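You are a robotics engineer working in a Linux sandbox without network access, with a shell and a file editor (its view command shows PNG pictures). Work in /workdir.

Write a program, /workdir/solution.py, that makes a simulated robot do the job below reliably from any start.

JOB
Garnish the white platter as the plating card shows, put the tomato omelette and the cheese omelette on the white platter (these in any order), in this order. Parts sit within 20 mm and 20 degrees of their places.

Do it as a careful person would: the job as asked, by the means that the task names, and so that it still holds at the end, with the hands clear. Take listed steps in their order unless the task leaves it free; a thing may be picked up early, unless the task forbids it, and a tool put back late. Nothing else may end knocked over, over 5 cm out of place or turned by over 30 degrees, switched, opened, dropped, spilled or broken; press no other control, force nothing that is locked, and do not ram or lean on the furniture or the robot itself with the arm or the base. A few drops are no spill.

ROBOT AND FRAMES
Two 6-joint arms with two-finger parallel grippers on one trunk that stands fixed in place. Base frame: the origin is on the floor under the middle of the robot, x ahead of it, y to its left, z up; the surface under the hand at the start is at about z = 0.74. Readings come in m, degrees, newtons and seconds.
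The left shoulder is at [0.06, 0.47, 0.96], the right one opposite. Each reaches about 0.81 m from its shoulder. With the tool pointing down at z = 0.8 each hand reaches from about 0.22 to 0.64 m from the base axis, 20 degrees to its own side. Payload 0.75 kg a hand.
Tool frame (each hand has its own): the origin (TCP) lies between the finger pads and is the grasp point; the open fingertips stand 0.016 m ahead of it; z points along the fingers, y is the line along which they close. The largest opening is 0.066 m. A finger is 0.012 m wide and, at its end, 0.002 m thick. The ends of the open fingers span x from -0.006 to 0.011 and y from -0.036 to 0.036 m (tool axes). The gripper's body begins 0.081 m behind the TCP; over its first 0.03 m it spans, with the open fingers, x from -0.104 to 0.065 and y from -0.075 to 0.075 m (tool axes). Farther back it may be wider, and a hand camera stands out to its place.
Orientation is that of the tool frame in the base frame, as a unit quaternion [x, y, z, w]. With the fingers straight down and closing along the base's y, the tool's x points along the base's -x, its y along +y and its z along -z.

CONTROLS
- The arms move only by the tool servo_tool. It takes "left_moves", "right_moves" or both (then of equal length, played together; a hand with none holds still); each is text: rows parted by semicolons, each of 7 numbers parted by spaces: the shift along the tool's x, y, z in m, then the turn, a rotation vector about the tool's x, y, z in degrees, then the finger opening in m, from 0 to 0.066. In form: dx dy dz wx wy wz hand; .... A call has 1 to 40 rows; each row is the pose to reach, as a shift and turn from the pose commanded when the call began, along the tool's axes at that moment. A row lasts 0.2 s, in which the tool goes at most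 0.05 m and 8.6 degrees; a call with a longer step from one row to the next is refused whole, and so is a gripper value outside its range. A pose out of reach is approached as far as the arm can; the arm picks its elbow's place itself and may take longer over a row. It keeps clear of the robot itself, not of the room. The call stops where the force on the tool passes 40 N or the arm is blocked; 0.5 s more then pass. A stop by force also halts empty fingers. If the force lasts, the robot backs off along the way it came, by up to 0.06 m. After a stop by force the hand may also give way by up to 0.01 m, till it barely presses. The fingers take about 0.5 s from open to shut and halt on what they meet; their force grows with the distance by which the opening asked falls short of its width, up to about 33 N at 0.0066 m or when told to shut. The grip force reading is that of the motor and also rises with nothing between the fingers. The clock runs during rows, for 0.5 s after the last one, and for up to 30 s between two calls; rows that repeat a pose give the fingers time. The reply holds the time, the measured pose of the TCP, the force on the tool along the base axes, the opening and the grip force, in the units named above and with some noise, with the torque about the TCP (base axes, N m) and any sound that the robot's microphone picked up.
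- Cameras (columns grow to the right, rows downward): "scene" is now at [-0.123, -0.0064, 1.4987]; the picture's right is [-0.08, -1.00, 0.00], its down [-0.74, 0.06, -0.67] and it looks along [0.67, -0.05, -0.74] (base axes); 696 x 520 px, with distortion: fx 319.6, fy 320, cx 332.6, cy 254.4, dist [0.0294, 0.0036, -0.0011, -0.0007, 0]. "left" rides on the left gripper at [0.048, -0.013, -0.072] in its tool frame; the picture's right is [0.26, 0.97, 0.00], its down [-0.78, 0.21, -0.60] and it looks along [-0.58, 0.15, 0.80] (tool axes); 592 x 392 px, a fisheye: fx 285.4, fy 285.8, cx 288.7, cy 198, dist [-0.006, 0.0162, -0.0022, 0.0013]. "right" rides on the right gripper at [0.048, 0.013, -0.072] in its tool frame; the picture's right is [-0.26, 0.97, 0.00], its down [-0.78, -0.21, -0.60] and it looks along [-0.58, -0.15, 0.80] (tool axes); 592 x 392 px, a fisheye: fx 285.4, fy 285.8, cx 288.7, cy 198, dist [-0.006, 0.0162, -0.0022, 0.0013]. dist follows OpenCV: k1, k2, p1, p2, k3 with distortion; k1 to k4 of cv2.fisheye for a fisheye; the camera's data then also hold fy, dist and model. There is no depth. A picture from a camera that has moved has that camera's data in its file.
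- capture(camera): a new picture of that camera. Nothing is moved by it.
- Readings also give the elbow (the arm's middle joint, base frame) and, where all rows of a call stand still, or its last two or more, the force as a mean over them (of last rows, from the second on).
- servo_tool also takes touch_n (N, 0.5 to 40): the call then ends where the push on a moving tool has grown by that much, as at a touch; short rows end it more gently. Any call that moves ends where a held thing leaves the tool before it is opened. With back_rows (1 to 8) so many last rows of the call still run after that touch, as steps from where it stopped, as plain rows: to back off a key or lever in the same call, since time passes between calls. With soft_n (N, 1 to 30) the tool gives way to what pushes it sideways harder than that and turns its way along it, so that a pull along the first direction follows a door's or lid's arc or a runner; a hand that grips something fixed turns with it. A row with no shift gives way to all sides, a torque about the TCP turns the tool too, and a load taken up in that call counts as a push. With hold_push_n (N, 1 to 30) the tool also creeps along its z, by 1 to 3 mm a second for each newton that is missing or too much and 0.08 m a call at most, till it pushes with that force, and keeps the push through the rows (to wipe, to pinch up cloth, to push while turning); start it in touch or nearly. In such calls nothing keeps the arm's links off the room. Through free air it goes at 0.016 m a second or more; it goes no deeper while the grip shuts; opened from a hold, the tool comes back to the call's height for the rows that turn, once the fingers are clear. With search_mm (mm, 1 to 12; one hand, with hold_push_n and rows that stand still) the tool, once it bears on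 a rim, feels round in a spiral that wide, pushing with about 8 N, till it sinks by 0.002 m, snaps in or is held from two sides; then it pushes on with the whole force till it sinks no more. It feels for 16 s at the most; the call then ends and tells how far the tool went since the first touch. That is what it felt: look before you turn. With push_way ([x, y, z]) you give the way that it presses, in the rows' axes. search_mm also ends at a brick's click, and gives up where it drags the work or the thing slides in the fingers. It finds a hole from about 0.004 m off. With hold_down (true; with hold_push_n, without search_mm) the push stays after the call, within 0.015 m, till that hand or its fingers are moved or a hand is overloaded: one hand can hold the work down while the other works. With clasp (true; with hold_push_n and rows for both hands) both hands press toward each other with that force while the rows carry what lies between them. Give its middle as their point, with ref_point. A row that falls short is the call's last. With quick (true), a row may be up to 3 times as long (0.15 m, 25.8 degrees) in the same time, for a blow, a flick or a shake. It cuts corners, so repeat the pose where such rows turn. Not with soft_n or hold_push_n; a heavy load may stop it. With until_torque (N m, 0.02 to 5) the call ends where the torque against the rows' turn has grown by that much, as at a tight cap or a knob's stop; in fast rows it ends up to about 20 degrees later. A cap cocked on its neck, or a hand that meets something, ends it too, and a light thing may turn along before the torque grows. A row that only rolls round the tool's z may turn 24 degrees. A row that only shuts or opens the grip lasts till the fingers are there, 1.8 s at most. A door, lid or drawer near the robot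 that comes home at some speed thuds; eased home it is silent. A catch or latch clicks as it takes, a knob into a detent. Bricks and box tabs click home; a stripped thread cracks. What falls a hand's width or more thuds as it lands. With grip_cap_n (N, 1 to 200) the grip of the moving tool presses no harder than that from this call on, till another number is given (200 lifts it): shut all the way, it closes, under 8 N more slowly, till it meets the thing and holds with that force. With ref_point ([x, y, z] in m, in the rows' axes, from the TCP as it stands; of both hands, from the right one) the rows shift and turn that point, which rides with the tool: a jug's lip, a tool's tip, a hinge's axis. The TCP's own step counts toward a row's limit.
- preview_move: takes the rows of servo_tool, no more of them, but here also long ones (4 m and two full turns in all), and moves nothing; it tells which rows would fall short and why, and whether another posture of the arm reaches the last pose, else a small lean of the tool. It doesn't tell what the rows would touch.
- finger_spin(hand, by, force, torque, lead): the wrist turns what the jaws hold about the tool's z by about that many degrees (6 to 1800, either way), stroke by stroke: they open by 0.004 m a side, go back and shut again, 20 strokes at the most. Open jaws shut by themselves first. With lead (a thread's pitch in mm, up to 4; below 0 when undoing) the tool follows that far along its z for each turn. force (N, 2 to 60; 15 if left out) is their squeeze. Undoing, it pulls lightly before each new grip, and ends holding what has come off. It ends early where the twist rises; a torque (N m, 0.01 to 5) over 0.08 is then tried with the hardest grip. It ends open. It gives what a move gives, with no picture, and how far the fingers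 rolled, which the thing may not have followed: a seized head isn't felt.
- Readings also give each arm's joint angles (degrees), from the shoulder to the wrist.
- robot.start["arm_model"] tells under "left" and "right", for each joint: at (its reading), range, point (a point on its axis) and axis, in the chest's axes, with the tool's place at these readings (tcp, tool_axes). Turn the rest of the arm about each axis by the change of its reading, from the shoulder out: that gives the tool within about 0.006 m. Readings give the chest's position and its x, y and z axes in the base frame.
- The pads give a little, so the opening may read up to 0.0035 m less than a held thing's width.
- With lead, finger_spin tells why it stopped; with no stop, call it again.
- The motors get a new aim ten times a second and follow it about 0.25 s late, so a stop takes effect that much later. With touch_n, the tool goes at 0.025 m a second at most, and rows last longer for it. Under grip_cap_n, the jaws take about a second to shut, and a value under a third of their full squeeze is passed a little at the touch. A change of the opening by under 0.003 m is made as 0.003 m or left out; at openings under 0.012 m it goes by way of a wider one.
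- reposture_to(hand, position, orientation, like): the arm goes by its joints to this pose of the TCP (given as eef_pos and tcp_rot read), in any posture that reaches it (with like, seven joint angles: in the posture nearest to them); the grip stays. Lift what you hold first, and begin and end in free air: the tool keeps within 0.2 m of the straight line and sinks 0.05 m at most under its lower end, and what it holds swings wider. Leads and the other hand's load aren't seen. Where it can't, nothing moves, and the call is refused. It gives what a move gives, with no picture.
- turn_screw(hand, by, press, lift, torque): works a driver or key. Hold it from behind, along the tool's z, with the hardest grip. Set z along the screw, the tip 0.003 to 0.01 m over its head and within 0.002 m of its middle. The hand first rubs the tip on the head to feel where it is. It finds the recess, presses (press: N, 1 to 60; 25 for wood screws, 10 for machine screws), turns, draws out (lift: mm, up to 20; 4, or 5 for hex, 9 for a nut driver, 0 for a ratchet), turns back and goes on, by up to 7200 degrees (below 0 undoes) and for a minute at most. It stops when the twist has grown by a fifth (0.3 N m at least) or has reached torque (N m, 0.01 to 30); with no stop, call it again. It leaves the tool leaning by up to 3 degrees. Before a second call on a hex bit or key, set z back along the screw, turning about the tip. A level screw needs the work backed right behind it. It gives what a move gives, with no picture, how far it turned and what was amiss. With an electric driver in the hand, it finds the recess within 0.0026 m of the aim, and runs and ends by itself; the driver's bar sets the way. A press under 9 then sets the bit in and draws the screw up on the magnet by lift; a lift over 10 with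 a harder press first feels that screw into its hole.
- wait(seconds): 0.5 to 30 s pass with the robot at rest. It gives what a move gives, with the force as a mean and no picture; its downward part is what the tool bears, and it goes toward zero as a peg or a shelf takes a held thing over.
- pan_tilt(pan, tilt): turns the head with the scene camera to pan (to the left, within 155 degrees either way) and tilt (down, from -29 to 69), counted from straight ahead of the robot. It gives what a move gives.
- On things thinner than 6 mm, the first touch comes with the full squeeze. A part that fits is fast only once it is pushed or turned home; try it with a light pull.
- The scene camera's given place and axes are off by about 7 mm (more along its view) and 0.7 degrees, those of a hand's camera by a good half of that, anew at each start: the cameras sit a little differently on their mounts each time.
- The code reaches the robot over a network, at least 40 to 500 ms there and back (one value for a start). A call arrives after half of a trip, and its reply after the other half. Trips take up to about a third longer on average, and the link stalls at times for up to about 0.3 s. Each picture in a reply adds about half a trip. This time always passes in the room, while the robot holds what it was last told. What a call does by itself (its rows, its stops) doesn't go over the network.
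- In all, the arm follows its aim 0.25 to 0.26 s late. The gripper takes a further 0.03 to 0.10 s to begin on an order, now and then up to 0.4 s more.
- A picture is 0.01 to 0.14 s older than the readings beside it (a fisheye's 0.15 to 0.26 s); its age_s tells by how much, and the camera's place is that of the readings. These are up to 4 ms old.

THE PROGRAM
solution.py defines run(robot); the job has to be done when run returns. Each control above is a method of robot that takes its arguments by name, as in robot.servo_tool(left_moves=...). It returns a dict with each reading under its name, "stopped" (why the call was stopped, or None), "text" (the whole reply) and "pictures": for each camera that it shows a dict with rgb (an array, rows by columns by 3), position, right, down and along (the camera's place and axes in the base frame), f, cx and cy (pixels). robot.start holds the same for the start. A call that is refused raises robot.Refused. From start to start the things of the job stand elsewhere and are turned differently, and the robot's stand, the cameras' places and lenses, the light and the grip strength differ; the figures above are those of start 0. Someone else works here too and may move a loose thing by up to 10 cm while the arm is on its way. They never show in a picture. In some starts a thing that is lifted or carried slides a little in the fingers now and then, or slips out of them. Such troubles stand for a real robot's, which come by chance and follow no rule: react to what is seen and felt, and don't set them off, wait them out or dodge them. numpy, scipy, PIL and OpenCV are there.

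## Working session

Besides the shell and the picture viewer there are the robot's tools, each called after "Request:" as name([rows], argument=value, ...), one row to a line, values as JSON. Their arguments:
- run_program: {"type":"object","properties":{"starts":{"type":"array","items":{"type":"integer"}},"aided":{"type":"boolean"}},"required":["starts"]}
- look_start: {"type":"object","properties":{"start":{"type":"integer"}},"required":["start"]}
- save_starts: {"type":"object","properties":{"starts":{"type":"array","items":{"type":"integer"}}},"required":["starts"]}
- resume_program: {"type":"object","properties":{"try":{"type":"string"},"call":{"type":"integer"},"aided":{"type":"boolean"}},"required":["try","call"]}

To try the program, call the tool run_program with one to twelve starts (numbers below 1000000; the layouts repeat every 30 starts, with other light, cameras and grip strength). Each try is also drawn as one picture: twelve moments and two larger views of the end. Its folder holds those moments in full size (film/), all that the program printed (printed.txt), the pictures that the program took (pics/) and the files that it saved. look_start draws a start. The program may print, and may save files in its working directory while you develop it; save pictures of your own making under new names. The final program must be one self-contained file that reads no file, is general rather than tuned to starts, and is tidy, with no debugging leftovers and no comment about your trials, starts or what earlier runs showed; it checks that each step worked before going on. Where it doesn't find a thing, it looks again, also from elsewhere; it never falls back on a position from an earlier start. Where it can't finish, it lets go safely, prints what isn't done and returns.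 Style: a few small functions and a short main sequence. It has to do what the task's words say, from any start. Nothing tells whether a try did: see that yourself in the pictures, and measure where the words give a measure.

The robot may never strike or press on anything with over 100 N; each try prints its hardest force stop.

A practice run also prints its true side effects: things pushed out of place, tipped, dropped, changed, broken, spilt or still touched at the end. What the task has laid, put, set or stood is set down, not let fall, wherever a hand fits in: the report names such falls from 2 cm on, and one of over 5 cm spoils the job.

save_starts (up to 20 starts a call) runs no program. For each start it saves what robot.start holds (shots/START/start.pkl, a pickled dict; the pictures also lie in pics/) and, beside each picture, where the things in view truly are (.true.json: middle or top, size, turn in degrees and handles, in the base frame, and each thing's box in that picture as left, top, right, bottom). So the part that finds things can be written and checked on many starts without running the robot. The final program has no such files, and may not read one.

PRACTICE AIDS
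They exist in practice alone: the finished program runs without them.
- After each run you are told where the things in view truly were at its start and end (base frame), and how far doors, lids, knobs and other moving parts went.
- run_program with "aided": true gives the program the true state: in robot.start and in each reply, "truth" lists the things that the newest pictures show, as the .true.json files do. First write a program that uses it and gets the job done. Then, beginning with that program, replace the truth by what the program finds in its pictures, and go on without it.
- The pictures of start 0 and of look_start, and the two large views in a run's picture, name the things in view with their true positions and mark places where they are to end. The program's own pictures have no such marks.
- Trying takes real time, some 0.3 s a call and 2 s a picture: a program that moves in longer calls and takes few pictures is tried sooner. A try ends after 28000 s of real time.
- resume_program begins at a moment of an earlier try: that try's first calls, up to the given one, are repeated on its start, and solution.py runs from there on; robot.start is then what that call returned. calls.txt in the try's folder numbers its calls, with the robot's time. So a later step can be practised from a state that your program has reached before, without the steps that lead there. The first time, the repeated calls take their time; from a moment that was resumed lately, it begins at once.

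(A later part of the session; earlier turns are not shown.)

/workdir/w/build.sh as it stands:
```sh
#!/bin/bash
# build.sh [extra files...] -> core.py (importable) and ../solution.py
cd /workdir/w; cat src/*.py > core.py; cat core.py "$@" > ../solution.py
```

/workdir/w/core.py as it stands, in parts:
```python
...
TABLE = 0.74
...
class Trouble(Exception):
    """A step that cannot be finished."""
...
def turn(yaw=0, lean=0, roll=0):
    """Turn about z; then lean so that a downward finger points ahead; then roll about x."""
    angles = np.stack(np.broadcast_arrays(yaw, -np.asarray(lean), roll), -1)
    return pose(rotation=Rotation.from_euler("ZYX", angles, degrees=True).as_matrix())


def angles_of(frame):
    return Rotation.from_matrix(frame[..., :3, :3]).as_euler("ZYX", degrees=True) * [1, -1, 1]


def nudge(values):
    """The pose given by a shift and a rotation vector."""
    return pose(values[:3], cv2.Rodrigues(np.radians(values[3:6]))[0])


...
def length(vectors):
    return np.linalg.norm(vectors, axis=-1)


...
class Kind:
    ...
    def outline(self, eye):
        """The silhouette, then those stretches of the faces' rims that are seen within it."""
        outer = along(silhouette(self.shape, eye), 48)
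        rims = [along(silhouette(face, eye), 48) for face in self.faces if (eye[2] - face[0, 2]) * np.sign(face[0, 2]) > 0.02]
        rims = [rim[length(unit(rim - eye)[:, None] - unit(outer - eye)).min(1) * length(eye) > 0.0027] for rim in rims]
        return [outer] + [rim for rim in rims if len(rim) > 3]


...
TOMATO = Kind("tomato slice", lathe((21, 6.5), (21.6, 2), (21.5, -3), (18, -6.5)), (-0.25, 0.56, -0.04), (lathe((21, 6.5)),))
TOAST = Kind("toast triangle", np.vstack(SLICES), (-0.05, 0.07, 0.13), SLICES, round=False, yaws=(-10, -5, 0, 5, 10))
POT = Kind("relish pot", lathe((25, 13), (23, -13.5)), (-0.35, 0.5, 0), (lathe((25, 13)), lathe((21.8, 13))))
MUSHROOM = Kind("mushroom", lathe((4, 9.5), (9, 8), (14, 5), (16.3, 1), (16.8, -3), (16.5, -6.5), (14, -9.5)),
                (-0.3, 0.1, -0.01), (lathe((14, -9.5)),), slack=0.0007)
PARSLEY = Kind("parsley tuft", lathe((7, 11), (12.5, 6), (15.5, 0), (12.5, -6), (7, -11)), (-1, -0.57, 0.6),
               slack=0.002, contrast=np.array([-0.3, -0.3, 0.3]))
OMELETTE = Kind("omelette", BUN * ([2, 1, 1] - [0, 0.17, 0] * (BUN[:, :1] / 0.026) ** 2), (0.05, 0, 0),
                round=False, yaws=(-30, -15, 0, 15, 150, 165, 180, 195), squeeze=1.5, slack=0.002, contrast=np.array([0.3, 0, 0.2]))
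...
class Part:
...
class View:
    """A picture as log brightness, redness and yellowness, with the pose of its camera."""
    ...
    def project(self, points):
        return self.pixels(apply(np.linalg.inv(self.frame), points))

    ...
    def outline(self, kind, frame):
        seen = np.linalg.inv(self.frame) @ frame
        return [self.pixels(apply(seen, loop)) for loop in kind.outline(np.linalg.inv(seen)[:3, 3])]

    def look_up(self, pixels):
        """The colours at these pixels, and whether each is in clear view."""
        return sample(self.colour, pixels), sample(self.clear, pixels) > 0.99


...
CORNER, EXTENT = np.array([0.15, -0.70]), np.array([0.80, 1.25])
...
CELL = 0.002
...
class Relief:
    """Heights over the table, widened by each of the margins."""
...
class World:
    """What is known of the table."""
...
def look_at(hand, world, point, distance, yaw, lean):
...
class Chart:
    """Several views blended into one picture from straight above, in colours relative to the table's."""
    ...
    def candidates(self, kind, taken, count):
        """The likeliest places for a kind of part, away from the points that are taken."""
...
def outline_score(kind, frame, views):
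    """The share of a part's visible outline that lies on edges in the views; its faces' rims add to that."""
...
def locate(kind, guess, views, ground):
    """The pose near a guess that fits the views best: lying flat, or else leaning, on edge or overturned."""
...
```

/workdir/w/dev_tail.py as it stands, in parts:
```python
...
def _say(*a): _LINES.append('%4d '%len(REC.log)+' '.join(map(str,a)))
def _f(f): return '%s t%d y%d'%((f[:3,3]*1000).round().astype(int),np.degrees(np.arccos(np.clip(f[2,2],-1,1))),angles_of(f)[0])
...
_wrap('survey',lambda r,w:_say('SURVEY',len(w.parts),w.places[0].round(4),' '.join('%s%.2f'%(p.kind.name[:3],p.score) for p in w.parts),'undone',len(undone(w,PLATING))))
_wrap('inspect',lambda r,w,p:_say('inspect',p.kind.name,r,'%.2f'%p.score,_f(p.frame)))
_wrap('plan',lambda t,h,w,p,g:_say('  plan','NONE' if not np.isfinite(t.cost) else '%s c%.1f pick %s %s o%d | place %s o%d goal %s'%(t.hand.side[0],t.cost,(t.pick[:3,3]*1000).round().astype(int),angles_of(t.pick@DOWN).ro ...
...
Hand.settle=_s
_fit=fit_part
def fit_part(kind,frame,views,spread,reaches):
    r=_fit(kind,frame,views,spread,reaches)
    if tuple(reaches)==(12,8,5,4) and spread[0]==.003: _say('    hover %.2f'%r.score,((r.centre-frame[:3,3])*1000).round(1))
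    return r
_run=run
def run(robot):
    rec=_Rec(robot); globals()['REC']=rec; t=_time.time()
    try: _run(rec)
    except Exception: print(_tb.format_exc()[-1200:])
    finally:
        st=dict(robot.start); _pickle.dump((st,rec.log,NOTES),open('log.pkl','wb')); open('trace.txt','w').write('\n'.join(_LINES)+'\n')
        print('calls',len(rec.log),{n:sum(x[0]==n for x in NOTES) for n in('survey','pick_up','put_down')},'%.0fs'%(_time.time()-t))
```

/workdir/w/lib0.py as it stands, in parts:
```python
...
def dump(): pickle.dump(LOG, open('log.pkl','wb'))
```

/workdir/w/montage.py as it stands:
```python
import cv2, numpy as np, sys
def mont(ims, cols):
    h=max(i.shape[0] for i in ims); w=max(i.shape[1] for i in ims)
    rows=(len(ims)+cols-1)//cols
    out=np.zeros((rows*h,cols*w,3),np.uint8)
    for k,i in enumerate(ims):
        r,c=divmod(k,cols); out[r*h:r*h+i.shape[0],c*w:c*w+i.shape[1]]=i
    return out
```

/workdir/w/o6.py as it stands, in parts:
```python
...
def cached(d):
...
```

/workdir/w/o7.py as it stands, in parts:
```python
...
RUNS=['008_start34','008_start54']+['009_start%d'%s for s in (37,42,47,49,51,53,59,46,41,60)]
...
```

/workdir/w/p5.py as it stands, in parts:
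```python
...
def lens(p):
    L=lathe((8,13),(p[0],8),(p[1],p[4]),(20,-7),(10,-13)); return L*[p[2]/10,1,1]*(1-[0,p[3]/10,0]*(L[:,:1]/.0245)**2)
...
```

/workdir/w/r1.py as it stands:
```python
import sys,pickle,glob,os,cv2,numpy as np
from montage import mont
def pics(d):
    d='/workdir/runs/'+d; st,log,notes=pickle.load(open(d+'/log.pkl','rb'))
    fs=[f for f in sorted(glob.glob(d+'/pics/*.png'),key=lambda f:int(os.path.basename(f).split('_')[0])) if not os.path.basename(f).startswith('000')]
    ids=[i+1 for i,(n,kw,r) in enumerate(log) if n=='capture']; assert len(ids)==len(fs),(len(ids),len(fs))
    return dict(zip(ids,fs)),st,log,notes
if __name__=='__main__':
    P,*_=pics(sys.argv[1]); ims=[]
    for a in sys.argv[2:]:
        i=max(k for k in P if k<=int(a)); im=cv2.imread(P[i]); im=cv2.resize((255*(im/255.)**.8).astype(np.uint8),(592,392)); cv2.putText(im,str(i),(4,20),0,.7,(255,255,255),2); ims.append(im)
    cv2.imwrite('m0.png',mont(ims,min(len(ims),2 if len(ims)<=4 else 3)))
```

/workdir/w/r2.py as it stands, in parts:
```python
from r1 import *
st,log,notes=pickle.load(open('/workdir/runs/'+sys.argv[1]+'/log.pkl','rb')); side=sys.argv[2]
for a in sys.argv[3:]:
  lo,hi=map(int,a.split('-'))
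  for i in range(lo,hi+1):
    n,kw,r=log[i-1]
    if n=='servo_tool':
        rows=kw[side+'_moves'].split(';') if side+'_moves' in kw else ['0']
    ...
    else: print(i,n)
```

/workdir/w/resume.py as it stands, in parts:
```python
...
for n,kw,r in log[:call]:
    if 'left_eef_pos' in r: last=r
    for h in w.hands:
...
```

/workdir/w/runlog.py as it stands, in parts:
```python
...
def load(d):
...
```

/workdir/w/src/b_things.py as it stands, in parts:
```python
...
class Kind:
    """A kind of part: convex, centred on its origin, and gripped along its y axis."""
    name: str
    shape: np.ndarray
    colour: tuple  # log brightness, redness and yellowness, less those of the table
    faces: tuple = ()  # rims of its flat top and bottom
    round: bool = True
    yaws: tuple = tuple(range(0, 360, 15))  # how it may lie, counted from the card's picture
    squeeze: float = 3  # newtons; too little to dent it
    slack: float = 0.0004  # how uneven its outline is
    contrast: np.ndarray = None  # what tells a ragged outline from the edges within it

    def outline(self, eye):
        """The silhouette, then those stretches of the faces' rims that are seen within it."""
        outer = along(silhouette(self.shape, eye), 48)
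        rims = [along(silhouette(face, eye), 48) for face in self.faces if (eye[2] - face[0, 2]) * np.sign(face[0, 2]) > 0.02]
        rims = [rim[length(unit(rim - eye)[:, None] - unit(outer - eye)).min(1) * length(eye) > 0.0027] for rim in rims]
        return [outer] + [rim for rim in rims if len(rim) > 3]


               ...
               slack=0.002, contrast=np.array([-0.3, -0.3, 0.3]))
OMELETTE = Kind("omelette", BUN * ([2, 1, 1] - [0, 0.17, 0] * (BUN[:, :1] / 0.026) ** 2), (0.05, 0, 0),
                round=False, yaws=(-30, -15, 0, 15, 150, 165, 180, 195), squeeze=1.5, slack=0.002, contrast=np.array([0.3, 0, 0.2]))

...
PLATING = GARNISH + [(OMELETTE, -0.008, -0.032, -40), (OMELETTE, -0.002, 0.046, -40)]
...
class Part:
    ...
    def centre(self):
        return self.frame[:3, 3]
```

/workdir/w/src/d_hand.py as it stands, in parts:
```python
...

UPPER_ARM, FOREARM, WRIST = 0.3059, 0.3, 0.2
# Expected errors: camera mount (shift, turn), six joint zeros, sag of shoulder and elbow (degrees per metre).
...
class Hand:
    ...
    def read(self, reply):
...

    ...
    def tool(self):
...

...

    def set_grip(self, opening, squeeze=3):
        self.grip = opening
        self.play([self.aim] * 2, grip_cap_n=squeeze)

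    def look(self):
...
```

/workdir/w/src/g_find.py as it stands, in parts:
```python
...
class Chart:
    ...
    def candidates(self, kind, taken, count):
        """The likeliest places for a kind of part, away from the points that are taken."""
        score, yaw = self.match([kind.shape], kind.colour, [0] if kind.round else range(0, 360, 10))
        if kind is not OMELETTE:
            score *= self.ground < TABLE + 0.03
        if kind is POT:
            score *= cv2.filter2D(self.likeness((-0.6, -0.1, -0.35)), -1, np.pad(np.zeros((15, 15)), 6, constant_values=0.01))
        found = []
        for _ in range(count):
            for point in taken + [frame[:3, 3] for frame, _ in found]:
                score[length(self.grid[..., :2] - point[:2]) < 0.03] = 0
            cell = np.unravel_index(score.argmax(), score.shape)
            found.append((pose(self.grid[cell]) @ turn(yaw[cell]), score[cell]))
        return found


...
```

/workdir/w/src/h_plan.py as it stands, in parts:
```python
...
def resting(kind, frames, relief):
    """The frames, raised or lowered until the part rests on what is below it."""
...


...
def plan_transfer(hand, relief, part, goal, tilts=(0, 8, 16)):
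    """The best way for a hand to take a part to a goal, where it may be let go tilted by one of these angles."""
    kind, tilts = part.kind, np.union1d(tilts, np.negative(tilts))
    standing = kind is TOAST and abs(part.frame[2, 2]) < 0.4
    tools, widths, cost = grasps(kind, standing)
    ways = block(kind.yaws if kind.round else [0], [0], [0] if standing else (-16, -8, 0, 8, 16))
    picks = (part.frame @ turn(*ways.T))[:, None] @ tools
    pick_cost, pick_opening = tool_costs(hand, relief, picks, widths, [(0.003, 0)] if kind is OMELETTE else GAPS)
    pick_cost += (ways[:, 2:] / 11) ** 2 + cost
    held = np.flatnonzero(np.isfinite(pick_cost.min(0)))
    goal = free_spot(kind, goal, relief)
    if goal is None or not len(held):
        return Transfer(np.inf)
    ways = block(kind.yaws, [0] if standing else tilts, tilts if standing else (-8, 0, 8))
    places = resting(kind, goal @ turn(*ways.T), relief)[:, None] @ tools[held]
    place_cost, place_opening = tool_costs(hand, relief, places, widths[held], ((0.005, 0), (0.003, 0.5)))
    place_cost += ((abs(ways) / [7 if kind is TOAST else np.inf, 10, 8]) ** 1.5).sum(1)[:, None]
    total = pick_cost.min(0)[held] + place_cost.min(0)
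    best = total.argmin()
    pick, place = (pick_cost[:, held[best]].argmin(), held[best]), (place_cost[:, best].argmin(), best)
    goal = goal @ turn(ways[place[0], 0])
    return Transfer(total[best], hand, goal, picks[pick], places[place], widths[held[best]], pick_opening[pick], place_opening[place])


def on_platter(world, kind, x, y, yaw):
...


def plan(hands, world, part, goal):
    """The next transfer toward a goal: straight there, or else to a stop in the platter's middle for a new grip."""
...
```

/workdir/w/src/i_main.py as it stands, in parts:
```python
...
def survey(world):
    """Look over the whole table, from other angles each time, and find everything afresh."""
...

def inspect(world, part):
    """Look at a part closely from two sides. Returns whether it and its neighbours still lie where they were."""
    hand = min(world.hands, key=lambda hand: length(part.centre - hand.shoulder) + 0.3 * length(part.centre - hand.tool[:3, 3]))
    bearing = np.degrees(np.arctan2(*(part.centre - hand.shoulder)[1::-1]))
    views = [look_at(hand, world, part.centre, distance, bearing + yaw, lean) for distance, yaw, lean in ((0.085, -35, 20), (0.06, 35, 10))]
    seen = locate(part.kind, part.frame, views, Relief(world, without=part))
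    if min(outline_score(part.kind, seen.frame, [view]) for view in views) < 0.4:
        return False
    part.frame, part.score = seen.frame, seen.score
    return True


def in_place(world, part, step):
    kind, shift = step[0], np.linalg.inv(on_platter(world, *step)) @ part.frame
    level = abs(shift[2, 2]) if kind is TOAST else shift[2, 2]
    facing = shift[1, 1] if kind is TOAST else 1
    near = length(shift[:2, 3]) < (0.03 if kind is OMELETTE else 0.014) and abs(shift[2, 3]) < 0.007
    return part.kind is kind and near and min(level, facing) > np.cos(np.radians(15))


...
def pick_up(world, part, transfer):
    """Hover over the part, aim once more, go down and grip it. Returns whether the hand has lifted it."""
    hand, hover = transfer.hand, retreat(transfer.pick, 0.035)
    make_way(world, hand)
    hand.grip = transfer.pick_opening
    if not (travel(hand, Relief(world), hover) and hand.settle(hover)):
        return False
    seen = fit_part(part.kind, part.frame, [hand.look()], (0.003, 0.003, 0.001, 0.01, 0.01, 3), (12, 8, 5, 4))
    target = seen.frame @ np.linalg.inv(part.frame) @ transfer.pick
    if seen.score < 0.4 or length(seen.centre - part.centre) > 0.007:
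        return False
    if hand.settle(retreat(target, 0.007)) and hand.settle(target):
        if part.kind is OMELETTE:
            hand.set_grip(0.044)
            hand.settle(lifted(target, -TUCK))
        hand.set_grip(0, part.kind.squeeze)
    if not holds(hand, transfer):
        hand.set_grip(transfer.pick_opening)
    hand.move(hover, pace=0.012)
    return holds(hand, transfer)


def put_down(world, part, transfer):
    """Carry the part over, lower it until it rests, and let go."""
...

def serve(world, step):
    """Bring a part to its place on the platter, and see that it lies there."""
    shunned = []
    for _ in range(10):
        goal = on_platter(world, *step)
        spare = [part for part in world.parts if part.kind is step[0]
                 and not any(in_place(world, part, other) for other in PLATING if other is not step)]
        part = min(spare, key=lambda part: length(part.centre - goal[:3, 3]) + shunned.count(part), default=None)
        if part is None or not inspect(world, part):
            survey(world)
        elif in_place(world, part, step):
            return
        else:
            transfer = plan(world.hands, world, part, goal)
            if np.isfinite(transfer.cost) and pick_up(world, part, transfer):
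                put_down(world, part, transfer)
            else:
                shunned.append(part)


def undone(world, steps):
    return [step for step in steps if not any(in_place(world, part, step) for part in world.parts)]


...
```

Request:
resume_program(try="010_start37", call=422, aided=true)

```text
start 37: the program ran to its end; ended at 4156 s after 1593 calls; force stops 0; side effects: none; picture: runs/012_start37/film.png
truly, at the start (base frame, m): white platter middle [0.397, -0.068, 0.748], turned -90.0 degrees; tomato slice middle [0.498, -0.485, 0.755], turned -44.0 degrees; tomato slice middle [0.557, -0.302, 0.758], turned -160.0 degrees; tomato slice middle [0.375, -0.375, 0.758], turned 66.0 degrees; tomato slice middle [0.403, -0.301, 0.758], turned -72.0 degrees; grilled mushroom middle [0.559, -0.169, 0.75], turned 91.0 degrees; grilled mushroom middle [0.528, -0.413, 0.762], turned -172.0 degrees; grilled mushroom middle [0.389, -0.531, 0.75], turned -31.0 degrees; toast triangle middle [0.475, -0.326, 0.759], turned -84.0 degrees; toast triangle middle [0.623, -0.502, 0.751], turned 165.0 degrees; blue relish pot middle [0.645, -0.421, 0.753], turned 161.0 degrees; parsley tuft middle [0.677, -0.353, 0.751], turned 21.0 degrees; tomato omelette middle [0.455, 0.296, 0.787]; white platter top [0.397, -0.068, 0.746], turned -90.0 degrees; cheese omelette middle [0.455, 0.193, 0.788]; omelette iron lid middle [0.559, 0.245, 0.876], turned to 104.0 degrees (shut 0.0, open 104.0)
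truly, at the end (base frame, m): white platter middle [0.397, -0.068, 0.748], turned -90.0 degrees; tomato slice middle [0.323, 0.045, 0.752], turned -63.0 degrees; tomato slice middle [0.422, 0.045, 0.752], turned -175.0 degrees; tomato slice middle [0.372, 0.045, 0.752], turned 18.0 degrees; tomato slice middle [0.472, 0.047, 0.752], turned -1.0 degrees; grilled mushroom middle [0.412, -0.186, 0.756], turned 83.0 degrees; grilled mushroom middle [0.368, -0.184, 0.756], turned -173.0 degrees; grilled mushroom middle [0.318, -0.186, 0.756], turned -34.0 degrees; toast triangle middle [0.477, -0.026, 0.753], turned 89.0 degrees; toast triangle middle [0.476, -0.11, 0.753], turned 94.0 degrees; blue relish pot middle [0.468, -0.181, 0.759], turned 167.0 degrees; parsley tuft middle [0.314, -0.07, 0.757], turned 8.0 degrees; tomato omelette middle [0.39, -0.098, 0.779]; white platter top [0.397, -0.068, 0.746], turned -90.0 degrees; cheese omelette middle [0.391, -0.102, 0.757]; stoneware mixing bowl middle [0.42, 0.65, 0.945], turned 90.0 degrees
truly, parts that move: omelette iron lid turns from 0 (shut) to 104 (open) degrees: 104 at the start, 104 to 104 on the way, 104 at the end
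Not done: omelette at (-0.008, -0.032) on the platter
Not done: omelette at (-0.002, 0.046) on the platter
calls 1593 {'survey': 40, 'pick_up': 2, 'put_down': 2} 2365s
```

```bash
cd /workdir/w && head -34 ../runs/012_start37/trace.txt | cut -c1-170; python3 r2.py 012_start37 left 8-28 | cut -c1-140;  ls ../runs/012_start37/pics | head -8; du -sh ../runs
```

```text
   5 inspect omelette True 0.91 [455 195 788] t0 y144
   5   plan l c2.1 pick [454 195 807] [-36  16   0] o57 | place [-54  24   0] o62 goal [ 390 -100  759] t0 y125
   9       settle 3 [0.3 0.4 0.3] lead [4.4 0.  9. ] o58.0
  10     hover 0.93 [ 0.2 -0.2  0. ]
  14       settle 4 [-0.3  0.7 -0.2] lead [-1.2  1.6 -5.3] o58.0
  15       settle 1 [ 0.   0.6 -0.1] lead [-1.1  1.  -5.1] o58.0
  18       settle 2 [-0.5 -0.3 -0.2] lead [ 0.3  1.9 -4.6] o42.3
  20   pick True open 32.3 width 52.0
  25       settle 4 [-1.5  2.3 -4.6] lead [ 2.3 -0.5  2.3] o24.8
  29       settle 4 [ 0.7 -1.  -1.4] lead [ 0.1  5.  -6.6] o25.0
  31   put True
  36 inspect omelette False 0.91 [ 390 -100  759] t0 y125
  74 SURVEY 12 [ 0.3974 -0.0676  0.7458] rel0.75 par0.88 tom0.86 tom0.85 tom0.82 tom0.76 ome0.74 toa0.87 toa0.74 mus0.82 mus0.81 mus0.80 undone 2
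  79 inspect omelette True 0.91 [454 299 787] t0 y35
  79   plan l c3.1 pick [451 296 806] [36 24  0] o57 | place [-54  24   0] o62 goal [ 390 -100  759] t0 y-54
  81       settle 1 [-0.6 -0.9  0.3] lead [ 0.2  2.9 -4.6] o57.0
  82     hover 0.97 [-0.2  0.8 -0.2]
  86       settle 4 [-0.1  1.2 -1.5] lead [ 0.4  3.7 -2.1] o57.0
  89       settle 3 [-0.1  0.9 -0.6] lead [ 1.8  0.2 -1.4] o57.0
  94       settle 4 [ 0.3 -0.5 -1. ] lead [-0.4  5.4 -2.3] o44.0
  96   pick True open 34.0 width 52.0
 101       settle 4 [ 0.2  0.8 -1.3] lead [-4.2  2.2 -6.1] o26.7
 103       settle 2 [-0.3  0.9  8. ] lead [-3.8  1.3 -0.6] o26.7
 105   put True
 110 inspect omelette False 0.91 [ 390 -100  759] t0 y-54
 148 SURVEY 11 [ 0.3975 -0.0662  1.0906] rel0.73 par0.88 tom0.83 tom0.78 tom0.80 tom0.73 toa0.83 toa0.81 mus0.80 mus0.79 mus0.80 undone 2
 186 SURVEY 11 [ 0.3975 -0.0672  1.0157] rel0.79 par0.90 tom0.89 tom0.88 tom0.84 tom0.79 toa0.84 toa0.83 mus0.80 mus0.78 mus0.73 undone 2
 224 SURVEY 11 [ 0.3978 -0.0677  0.7824] rel0.74 par0.87 tom0.90 tom0.85 tom0.83 tom0.76 toa0.89 toa0.76 mus0.83 mus0.80 mus0.80 undone 2
 262 SURVEY 11 [ 0.3979 -0.0667  0.9833] rel0.76 par0.84 tom0.86 tom0.78 tom0.77 tom0.80 toa0.80 toa0.85 mus0.81 mus0.79 mus0.76 undone 2
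 300 SURVEY 11 [ 0.3982 -0.0672  0.8256] rel0.77 par0.93 tom0.89 tom0.82 tom0.83 tom0.67 toa0.85 toa0.83 mus0.79 mus0.78 mus0.75 undone 2
 338 SURVEY 11 [ 0.3973 -0.0679  0.7325] rel0.76 par0.90 tom0.88 tom0.86 tom0.84 tom0.75 toa0.88 toa0.81 mus0.83 mus0.80 mus0.80 undone 2
 376 SURVEY 11 [ 0.3971 -0.0666  0.994 ] rel0.77 par0.89 tom0.84 tom0.83 tom0.77 tom0.76 toa0.84 toa0.81 mus0.81 mus0.78 mus0.72 undone 2
 414 SURVEY 11 [ 0.3976 -0.0672  1.0104] rel0.80 par0.90 tom0.85 tom0.85 tom0.81 tom0.77 toa0.83 toa0.83 mus0.80 mus0.78 mus0.74 undone 2
 452 SURVEY 11 [ 0.3978 -0.0677  0.7723] rel0.77 par0.89 tom0.87 tom0.84 tom0.84 tom0.73 toa0.87 toa0.75 mus0.84 mus0.81 mus0.79 undone 2
8 t806.5 3 g 0.05800 [451.2 190.9 842.3] F [-0.1, -0.9, -2.5] o 0.058 gf 0.1 [[0.455, 0.296, 0.787], [0.455, 0.193, 0.788]]
9 t808.0 3 g 0.05800 [452.6 190.7 844. ] F [-0.1, 0.1, -2.8] o 0.058 gf 0.0 [[0.455, 0.296, 0.787], [0.455, 0.193, 0.788]]
10 capture
11 t810.3 5 g 0.05800 [457.8 186.8 829.9] F [0.6, -0.2, 0.8] o 0.058 gf 0.2 [[0.455, 0.296, 0.787], [0.455, 0.193, 0.788]]
12 t812.0 4 g 0.05800 [454.3 189.1 819.9] F [0.4, -1.1, 1.8] o 0.058 gf 0.0 [[0.455, 0.296, 0.787], [0.455, 0.193, 0.788]]
13 t813.4 3 g 0.05800 [453.1 189.7 817.6] F [1.2, -0.6, 1.1] o 0.058 gf 0.1 [[0.455, 0.296, 0.787], [0.455, 0.193, 0.788]]
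14 t814.9 3 g 0.05800 [452.  190.2 815.7] F [0.9, 0.4, 1.0] o 0.058 gf 0.1 [[0.455, 0.296, 0.787], [0.455, 0.193, 0.788]]
15 t816.3 3 g 0.05800 [452.3 190.  808.8] F [0.1, 0.2, 1.5] o 0.058 gf 0.0 [[0.455, 0.296, 0.787], [0.455, 0.193, 0.788]]
16 t818.1 2 g 0.04400 [451.8 189.5 807.7] F [-1.5, 1.3, 0.8] o 0.0423 gf 0.3 [[0.455, 0.296, 0.787], [0.455, 0.193, 0.788]]
17 t819.6 3 g 0.04400 [451.8 189.1 802.1] F [-1.1, 1.7, 2.1] o 0.0423 gf 0.6 [[0.455, 0.296, 0.787], [0.455, 0.192, 0.787]]
18 t821.0 3 g 0.04400 [451.8 189.  800.7] F [-1.1, 1.1, 2.8] o 0.0423 gf 0.3 [[0.455, 0.296, 0.787], [0.455, 0.192, 0.787]]
19 t823.0 2 g 0.00000 [451.5 188.4 799.9] F [-1.6, 1.3, 1.4] o 0.036 gf 1.1 [[0.455, 0.296, 0.787], [0.455, 0.191, 0.787]]
20 t825.3 6 g 0.00000 [448.3 192.7 834.7] F [2.4, -1.1, -2.7] o 0.0323 gf 1.8 [[0.455, 0.296, 0.787], [0.45, 0.195, 0.814]]
21 t829.7 18 g 0.00000 [ 382.  -103.8  815.7] F [0.1, -1.0, 1.0] o 0.0248 gf 0.7 [[0.455, 0.296, 0.787], [0.387, -0.1, 0.785]]
22 t831.6 5 g 0.00000 [ 381.6 -103.8  790.6] F [-0.7, -0.5, 1.3] o 0.0248 gf 0.7 [[0.455, 0.296, 0.787], [0.388, -0.101, 0.762]]
23 t833.0 3 g 0.00000 [ 380.4 -101.7  786.2] F [1.7, -2.5, 0.2] o 0.0248 gf 1.1 [[0.455, 0.296, 0.787], [0.387, -0.1, 0.759]]
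24 t834.4 3 g 0.00000 [ 380.3 -101.3  785.8] F [-0.1, -0.2, 0.2] o 0.0248 gf 1.6 [[0.455, 0.296, 0.787], [0.387, -0.1, 0.759]]
25 t835.9 3 g 0.00000 [ 380.  -100.1  785.7] F [-2.5, 4.7, 0.2] o 0.0248 gf 0.9 [[0.455, 0.296, 0.787], [0.387, -0.099, 0.759]]
26 t837.5 4 g 0.00000 [ 381.8 -103.7  781.6] F [-4.4, 6.7, 2.6] o 0.0248 gf 1.9 [[0.455, 0.296, 0.787], [0.388, -0.101, 0.758]]
27 t838.9 3 g 0.00000 [ 382.6 -105.8  780.2] F [0.5, -0.5, 3.3] o 0.0248 gf 1.7 [[0.455, 0.296, 0.787], [0.389, -0.103, 0.758]]
28 t840.4 3 g 0.00000 [ 382.2 -104.8  776.3] F [2.0, -2.0, 4.8] o 0.025 gf 1.7 [[0.455, 0.296, 0.787], [0.389, -0.102, 0.757]]
1000_right.json
1000_right.png
1002_right.json
1002_right.png
1004_right.json
1004_right.png
1006_right.json
1006_right.png
761M	../runs
```

```bash
cd /workdir/w && python3 - <<'E'
p='r1.py'; s=open(p).read()
s=s.replace("; assert len(ids)==len(fs),(len(ids),len(fs))","; fs=fs[len(fs)-len(ids):]")
open(p,'w').write(s)
E
python3 r1.py 012_start37 34 36 47 110
```

```text
(no output)
```

View /workdir/w/m0.png

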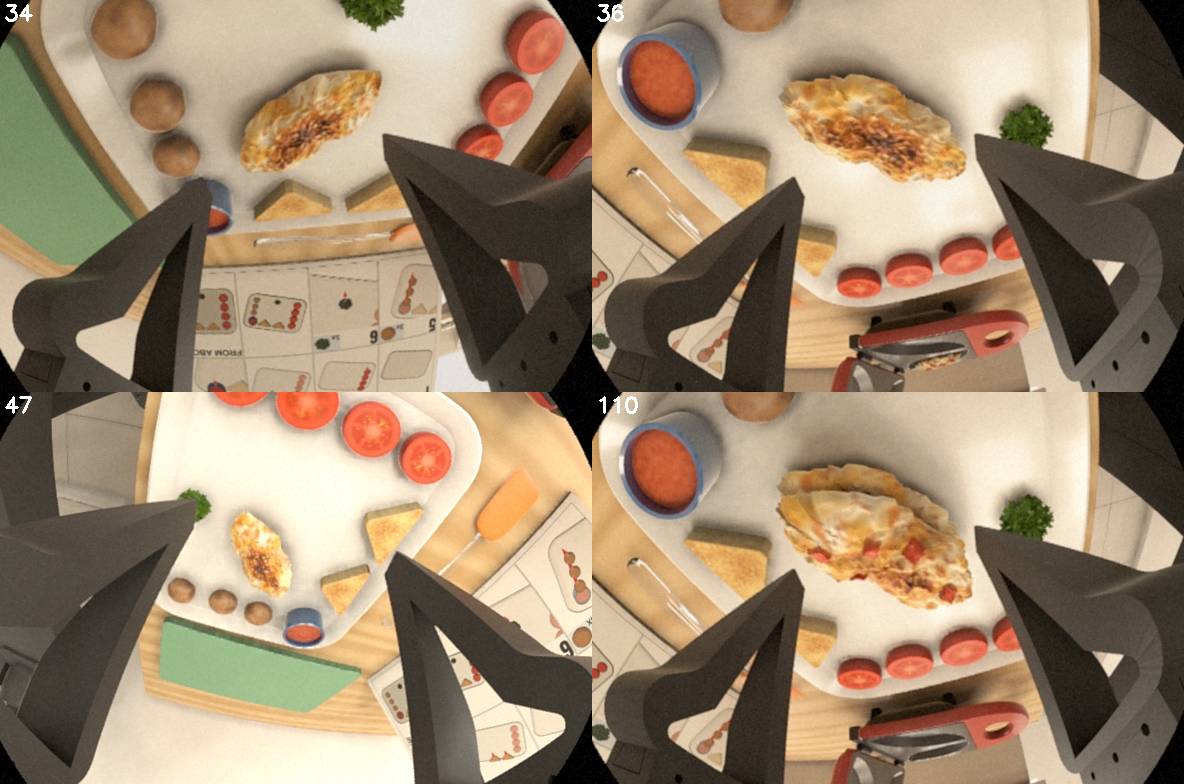

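```bash
cd /workdir/w && cat > rp.py <<'E'
"""Offline replay of notes in new-style logs."""
from core import *
import core,time,sys
from r1 import pics,mont
from multiprocessing import Pool
K={k.name:k for k in (TOMATO,TOAST,POT,MUSHROOM,PARSLEY,OMELETTE)}
TN={'tomato slice':TOMATO,'toast triangle':TOAST,'blue relish pot':POT,'grilled mushroom':MUSHROOM,'parsley tuft':PARSLEY,'tomato omelette':OMELETTE,'cheese omelette':OMELETTE}
def tilt(f): return np.degrees(np.arccos(np.clip(f[2,2],-1,1)))
class Run:
    def __init__(s,d): s.d=d; s.P,s.start,s.log,s.notes=pics(d)
    def world(s,S):
        w=World(s); w.places,w.scene_errors,w.spatula=S['places'].copy(),S['scene'],S['spatula']; w.parts=[Part(K[n],f.copy(),c) for n,f,c in S['parts']]
        for h,e in zip(w.hands,S['errors']): h.errors=e
        return w
    def views(s,w,n0,n1):
        out=[]; H={h.side:h for h in w.hands}
        for i in range(max(n0-6,0),n1):
            n,kw,r=s.log[i]
            if n=='capture' and i>=n0:
                c=kw['camera']; pic=dict(r['pictures'][c],rgb=cv2.imread(s.P[i+1])[...,::-1].copy()); v=View(pic,H.get(c)); v.call=i+1
                if c=='scene': v.frame=v.given@nudge(w.scene_errors)
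                out.append(v)
            elif 'left_eef_pos' in r:
                for h in w.hands: h.read(r)
        return out
    def note(s,name,end): return [n for n in s.notes if n[0]==name and n[2]==end][0]
    def case(s,n):
        w=s.world(n[4] if n[0]=='survey' else n[3]); return w,s.views(w,n[1],n[2]),None if n[5] is None else w.parts[n[5]]
def crop(v,c,half=80,zoom=1.3):
    p=v.project(np.array([c]))[0]; M=np.array([[zoom,0,zoom*(half-p[0])],[0,zoom,zoom*(half-p[1])]])
    return cv2.warpAffine(v.lens['rgb'][...,::-1].copy(),M,(int(round(2*half*zoom)),)*2,flags=cv2.INTER_CUBIC),M
def show(v,p,half=70,size=260,gam=.8,text=''):
    im,M=crop(v,p.centre,half,size/2/half); im=(255*(im/255.)**gam).astype(np.uint8)
    for q in np.vstack(v.outline(p.kind,p.frame)): cv2.circle(im,tuple(((M@[*q,1])*16).astype(int)),12,(255,255,0),-1,cv2.LINE_AA,4)
    cv2.putText(im,text,(2,14),0,.45,(255,0,0),1); return im
def torgb(c):
    g=c[...,0]-(c[...,1]-c[...,2])/3; return np.clip(np.exp(np.dstack([g-c[...,2],g,g+c[...,1]]))-10,0,255).astype(np.uint8)
E
cat > s1.py <<'E'
from rp import *
R=Run('012_start37'); ims=[]
for c in [(0.3,0,0.2),(0.1,0.3,0.6),(0.05,0.5,0.5),(0,0.4,0.8),(0.12,0.6,0.8)]:
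    OMELETTE.contrast=np.array(c); o=str(c)
    for end in (5,36,79):
        w,vs,p=R.case(R.note('inspect',end)); q=locate(p.kind,p.frame,vs,Relief(w,without=p))
        o+=' | %s %s y%d'%([round(float(outline_score(p.kind,q.frame,[v])),2) for v in vs],(q.centre*1000).round(),angles_of(q.frame)[0])
        if c==(0.1,0.3,0.6): ims+=[show(v,q,140) for v in vs]
    print(o)
w,vs,_=R.case(R.note('survey',74)); ch=Chart(w,vs)
print([((f[:3,3]*1000).round(),round(s,2)) for f,s in ch.candidates(OMELETTE,[],6)])
cell=lambda x,y:tuple(np.round((np.array([x,y])-CORNER)/CELL).astype(int))
for x,y in((.389,-.102),(.455,.297),(.477,-.026)): i,j=cell(x,y); print(ch.colour[i-5:i+6,j-5:j+6].mean((0,1)).round(2))
print(ch.colour[cell(.38,-.02)].round(2),ch.colour[cell(.45,.245)].round(2))
ims.append(cv2.resize(torgb(ch.colour+[5,.2,.3])[40:240,230:560][::-1,::-1],(260,260)))
cv2.imwrite('m0.png',mont(ims,4))
E
python3 s1.py
```

```text
Traceback (most recent call last):
  File "/workdir/w/s1.py", line 6, in <module>
    w,vs,p=R.case(R.note('inspect',end)); q=locate(p.kind,p.frame,vs,Relief(w,without=p))
           ~~~~~~^^^^^^^^^^^^^^^^^^^^^^^
  File "/workdir/w/rp.py", line 28, in case
    w=s.world(n[4] if n[0]=='survey' else n[3]); return w,s.views(w,n[1],n[2]),None if n[5] is None else w.parts[n[5]]
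  File "/workdir/w/rp.py", line 12, in world
    w=World(s); w.places,w.scene_errors,w.spatula=S['places'].copy(),S['scene'],S['spatula']; w.parts=[Part(K[n],f.copy(),c) for n,f,c in S['parts']]
  File "/workdir/w/core.py", line 528, in __init__
    self.robot, self.hands = robot, robot and [Hand(robot, "left"), Hand(robot, "right")]
                                               ~~~~^^^^^^^^^^^^^^^
  File "/workdir/w/core.py", line 303, in __init__
    self.mount = np.linalg.inv(self.reading) @ camera_pose(robot.start["pictures"][side])
                                                           ~~~~~~~~~~~~~~~~~~~~~~~^^^^^^
KeyError: 'left'
```

View /workdir/w/m0.png

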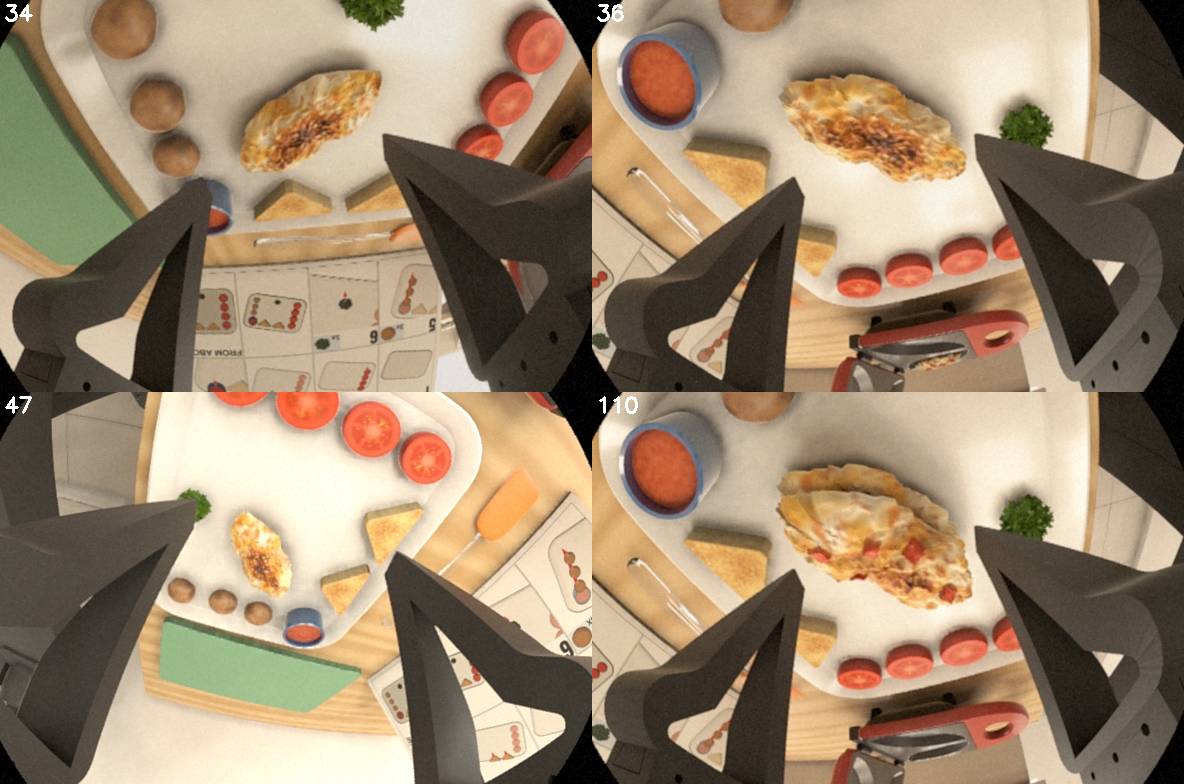

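```bash
cd /workdir/w && sed -i 's/st=dict(robot.start)/st=dict(rec.start)/' dev_tail.py && python3 - <<'E'
import pickle
a=pickle.load(open('/workdir/runs/010_start37/log.pkl','rb')); b=pickle.load(open('/workdir/runs/012_start37/log.pkl','rb'))
pickle.dump((a[0],b[1],b[2]),open('/workdir/runs/012_start37/log.pkl','wb'))
E
python3 s1.py
```

```text
(0.3, 0, 0.2) | [0.91, 0.91] [455. 195. 788.] y144 | [0.31, 0.21] [388. -99. 759.] y126 | [0.92, 0.91] [454. 299. 787.] y35
(0.1, 0.3, 0.6) | [0.86, 0.82] [455. 195. 788.] y145 | [0.65, 0.56] [ 391. -102.  758.] y130 | [0.84, 0.9] [453. 299. 788.] y36
(0.05, 0.5, 0.5) | [0.81, 0.72] [455. 194. 788.] y145 | [0.64, 0.57] [ 391. -102.  758.] y130 | [0.8, 0.82] [453. 299. 788.] y36
(0, 0.4, 0.8) | [0.86, 0.8] [455. 195. 789.] y145 | [0.72, 0.7] [ 391. -101.  758.] y130 | [0.82, 0.9] [453. 299. 788.] y36
(0.12, 0.6, 0.8) | [0.89, 0.85] [455. 194. 788.] y145 | [0.77, 0.72] [ 391. -102.  758.] y130 | [0.84, 0.93] [453. 299. 788.] y36
[(array([ 392., -102.,  757.]), np.float64(0.42)), (array([546., -18., 751.]), np.float64(0.42)), (array([454., 298., 785.]), np.float64(0.41)), (array([282., 450., 751.]), np.float64(0.36)), (array([624., 456., 751.]), np.float64(0.36)), (array([ 272., -312.,  751.]), np.float64(0.36))]
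[-0.32  0.23  0.13]
[-0.09  0.17  0.21]
[0.05 0.1  0.18]
[ 0.5  -0.2  -0.32] [-0.59 -0.16 -0.33]
```

View /workdir/w/m0.png

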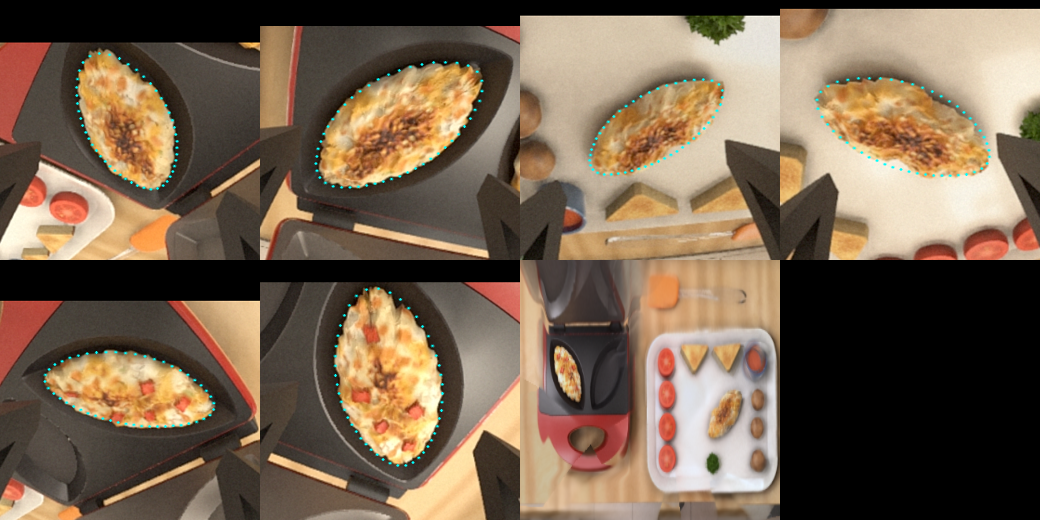

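```bash
cd /workdir/w && python3 - <<'E'
p='src/b_things.py'; s=open(p).read()
s=s.replace("""    squeeze: float = 3  # newtons; too little to dent it
""","").replace("squeeze=1.5, ","").replace("contrast=np.array([0.3, 0, 0.2])","contrast=np.array([0.12, 0.6, 0.8])").replace("** 2), (0.05, 0, 0),","** 2), (-0.1, 0.15, 0.12),")
open(p,'w').write(s)
p='src/d_hand.py'; s=open(p).read()
s=s.replace("opening, squeeze=3)","opening)").replace("grip_cap_n=squeeze","grip_cap_n=SQUEEZE").replace("UPPER_ARM, FOREARM","SQUEEZE = 3  # newtons: too little to dent soft food\nUPPER_ARM, FOREARM",1)
open(p,'w').write(s)
p='src/g_find.py'; s=open(p).read()
s=s.replace("""        if kind is not OMELETTE:
            score *= self.ground < TABLE + 0.03
""","""        if kind is OMELETTE:
            score *= 2 * cv2.blur(abs(self.edges), (11, 11))
        else:
            score *= self.ground < TABLE + 0.03
""")
open(p,'w').write(s)
p='src/i_main.py'; s=open(p).read()
s=s.replace("hand.set_grip(0, part.kind.squeeze)","hand.set_grip(0)")
open(p,'w').write(s)
E
./build.sh; cat > s2.py <<'E'
from o7 import *
import rp
def test(name,w,vs,true):
    ch=Chart(w,vs); w.parts=[]; g=Relief(w); o=name
    for f,s in ch.candidates(OMELETTE,[],5):
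        p=locate(OMELETTE,f,vs[1:],g); e=min(length(p.centre[:2]-t[:2]) for t in true); o+='  %s%.2f/%.2f'%('*' if e<.02 else ' ',s,p.score)
    print(o,flush=True)
def one(d):
    if d in RUNS:
        w,h,ov,views,close,st=cached(d); test(d[-2:],w,[ov]+views[:15],[np.array(x['centre']) for v,x in close if 'omel' in x['name']])
    else:
        R=rp.Run('012_start37'); w,vs,_=R.case(R.note('survey',d)); test('n',w,vs,[np.array([.39,-.1]),np.array([.455,.296])])
rp.Pool(2).map(one,RUNS+[74,148])
E
python3 s2.py
```

```text
37  *0.90/0.76  *0.83/0.76   0.43/0.41  *0.43/0.48  *0.40/0.60
34  *0.94/0.78  *0.86/0.75   0.47/0.36   0.41/0.32   0.40/0.49
42  *1.01/0.68  *0.79/0.70   0.48/0.28   0.45/0.44   0.44/0.43
54  *0.90/0.63  *0.79/0.70   0.46/0.24   0.44/0.34  *0.44/0.46
47  *0.92/0.76  *0.88/0.72  *0.46/0.52  *0.45/0.68   0.44/0.35
51  *0.97/0.69  *0.81/0.77   0.45/0.39   0.45/0.45   0.44/0.34
53  *0.90/0.69  *0.83/0.71   0.48/0.37   0.46/0.45   0.45/0.46
49  *0.95/0.68  *0.83/0.71   0.48/0.33   0.45/0.34   0.44/0.46
59  *0.98/0.68  *0.77/0.71  *0.46/0.51   0.44/0.40   0.41/0.29
41  *0.92/0.65  *0.84/0.72   0.47/0.46   0.42/0.36   0.39/0.29
46  *0.96/0.66  *0.83/0.74   0.44/0.36   0.42/0.28   0.41/0.47
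60  *0.97/0.65  *0.85/0.66   0.41/0.41   0.40/0.39   0.40/0.46
n  *0.88/0.62  *0.83/0.73  *0.40/0.48  *0.36/0.60   0.34/0.30
n  *0.81/0.60   0.35/0.37   0.31/0.38   0.31/0.34  *0.30/0.32
```

```bash
cd /workdir/w && python3 - <<'E'
p='src/i_main.py'; s=open(p).read()
a=s.index("def inspect("); b=s.index("def in_place(")
s=s[:a]+'''def refit(part, views):
    """A part fitted anew close to where it is thought to be."""
    return fit_part(part.kind, part.frame, views, (0.003, 0.003, 0.001, 0.01, 0.01, 3), (12, 8, 5, 4))


def inspect(world, part, neighbours):
    """Look at a part closely from two sides. Returns whether it and those neighbours that show are still there."""
    hand = min(world.hands, key=lambda hand: length(part.centre - hand.shoulder) + 0.3 * length(part.centre - hand.tool[:3, 3]))
    bearing = np.degrees(np.arctan2(*(part.centre - hand.shoulder)[1::-1]))
    views = [look_at(hand, world, part.centre, distance, bearing + yaw, lean) for distance, yaw, lean in ((0.085, -35, 20), (0.06, 35, 10))]
    seen = locate(part.kind, part.frame, views, Relief(world, without=part))
    if min(outline_score(part.kind, seen.frame, [view]) for view in views) < 0.45:
        return False
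    part.frame, part.score = seen.frame, seen.score
    shown = [other for other in neighbours if views[-1].look_up(views[-1].outline(other.kind, other.frame)[0])[1].mean() > 0.8]
    return all(refit(other, views[-1:]).score > 0.3 for other in shown)


'''+s[b:]
s=s.replace("seen = fit_part(part.kind, part.frame, [hand.look()], (0.003, 0.003, 0.001, 0.01, 0.01, 3), (12, 8, 5, 4))","seen = refit(part, [hand.look()])")
a=s.index("def serve("); b=s.index("def undone(")
s=s[:a]+'''def choose(world, step, failures):
    """The nearest part that is free for a step and has given the least trouble; None while one of its kind is lost."""
    parts = [part for part in world.parts if part.kind is step[0]]
    if len(parts) == sum(other[0] is step[0] for other in PLATING):
        goal = on_platter(world, *step)[:3, 3]
        spare = [part for part in parts if not any(in_place(world, part, other) for other in PLATING if other is not step)]
        return min(spare, key=lambda part: length(part.centre - goal) + sum(length(part.centre - spot) < 0.02 for spot in failures))


def serve(world, step):
    """Bring a part to its place on the platter and see that it lies there. After any surprise, survey anew."""
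    failures, surveys = [], world.surveys
    for _ in range(10):
        part = choose(world, step, failures)
        neighbours = [other for other in world.parts if part and world.surveys == surveys and length(other.centre - part.centre) < 0.15]
        if part and inspect(world, part, neighbours):
            if in_place(world, part, step):
                return
            transfer = plan(world.hands, world, part, on_platter(world, *step))
            if np.isfinite(transfer.cost) and pick_up(world, part, transfer):
                put_down(world, part, transfer)
                continue
            failures.append(part.centre)
        if world.surveys == surveys + 5:
            break
        survey(world)
    raise Trouble(f"no {step[0].name} could be brought to its place")


'''+s[b:]
open(p,'w').write(s)
p='dev_tail.py'; s=open(p).read()
s=s.replace("lambda r,w,p:_say('inspect'","lambda r,w,p,n:_say('inspect'")
a=s.index("_fit=fit_part"); b=s.index("_run=run")
s=s[:a]+'''_refit=refit
def refit(p,views):
    import sys; r=_refit(p,views)
    if sys._getframe(1).f_code.co_name=='pick_up': _say('    hover %.2f'%r.score,((r.centre-p.centre)*1000).round(1))
    elif r.score<.5: _say('    neighbour %s %.2f'%(p.kind.name,r.score),_f(p.frame))
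    return r
'''+s[b:]
open(p,'w').write(s)
p='src/h_plan.py'; s=open(p).read()
s=s.replace("""    places = resting(kind, goal @ turn(*ways.T), relief)[:, None] @ tools[held]
""","""    ends = goal @ turn(*ways.T)
    places = (ends if kind is OMELETTE else resting(kind, ends, relief))[:, None] @ tools[held]
""")
open(p,'w').write(s)
E
./build.sh dev_tail.py; rm -rf ../runs/012_start37/pics/[0-9][0-9][0-9][0-9]_* ; df -h /workdir | tail -1
```

```text
/dev/vda        252G  2.2G   80G   3% /
```

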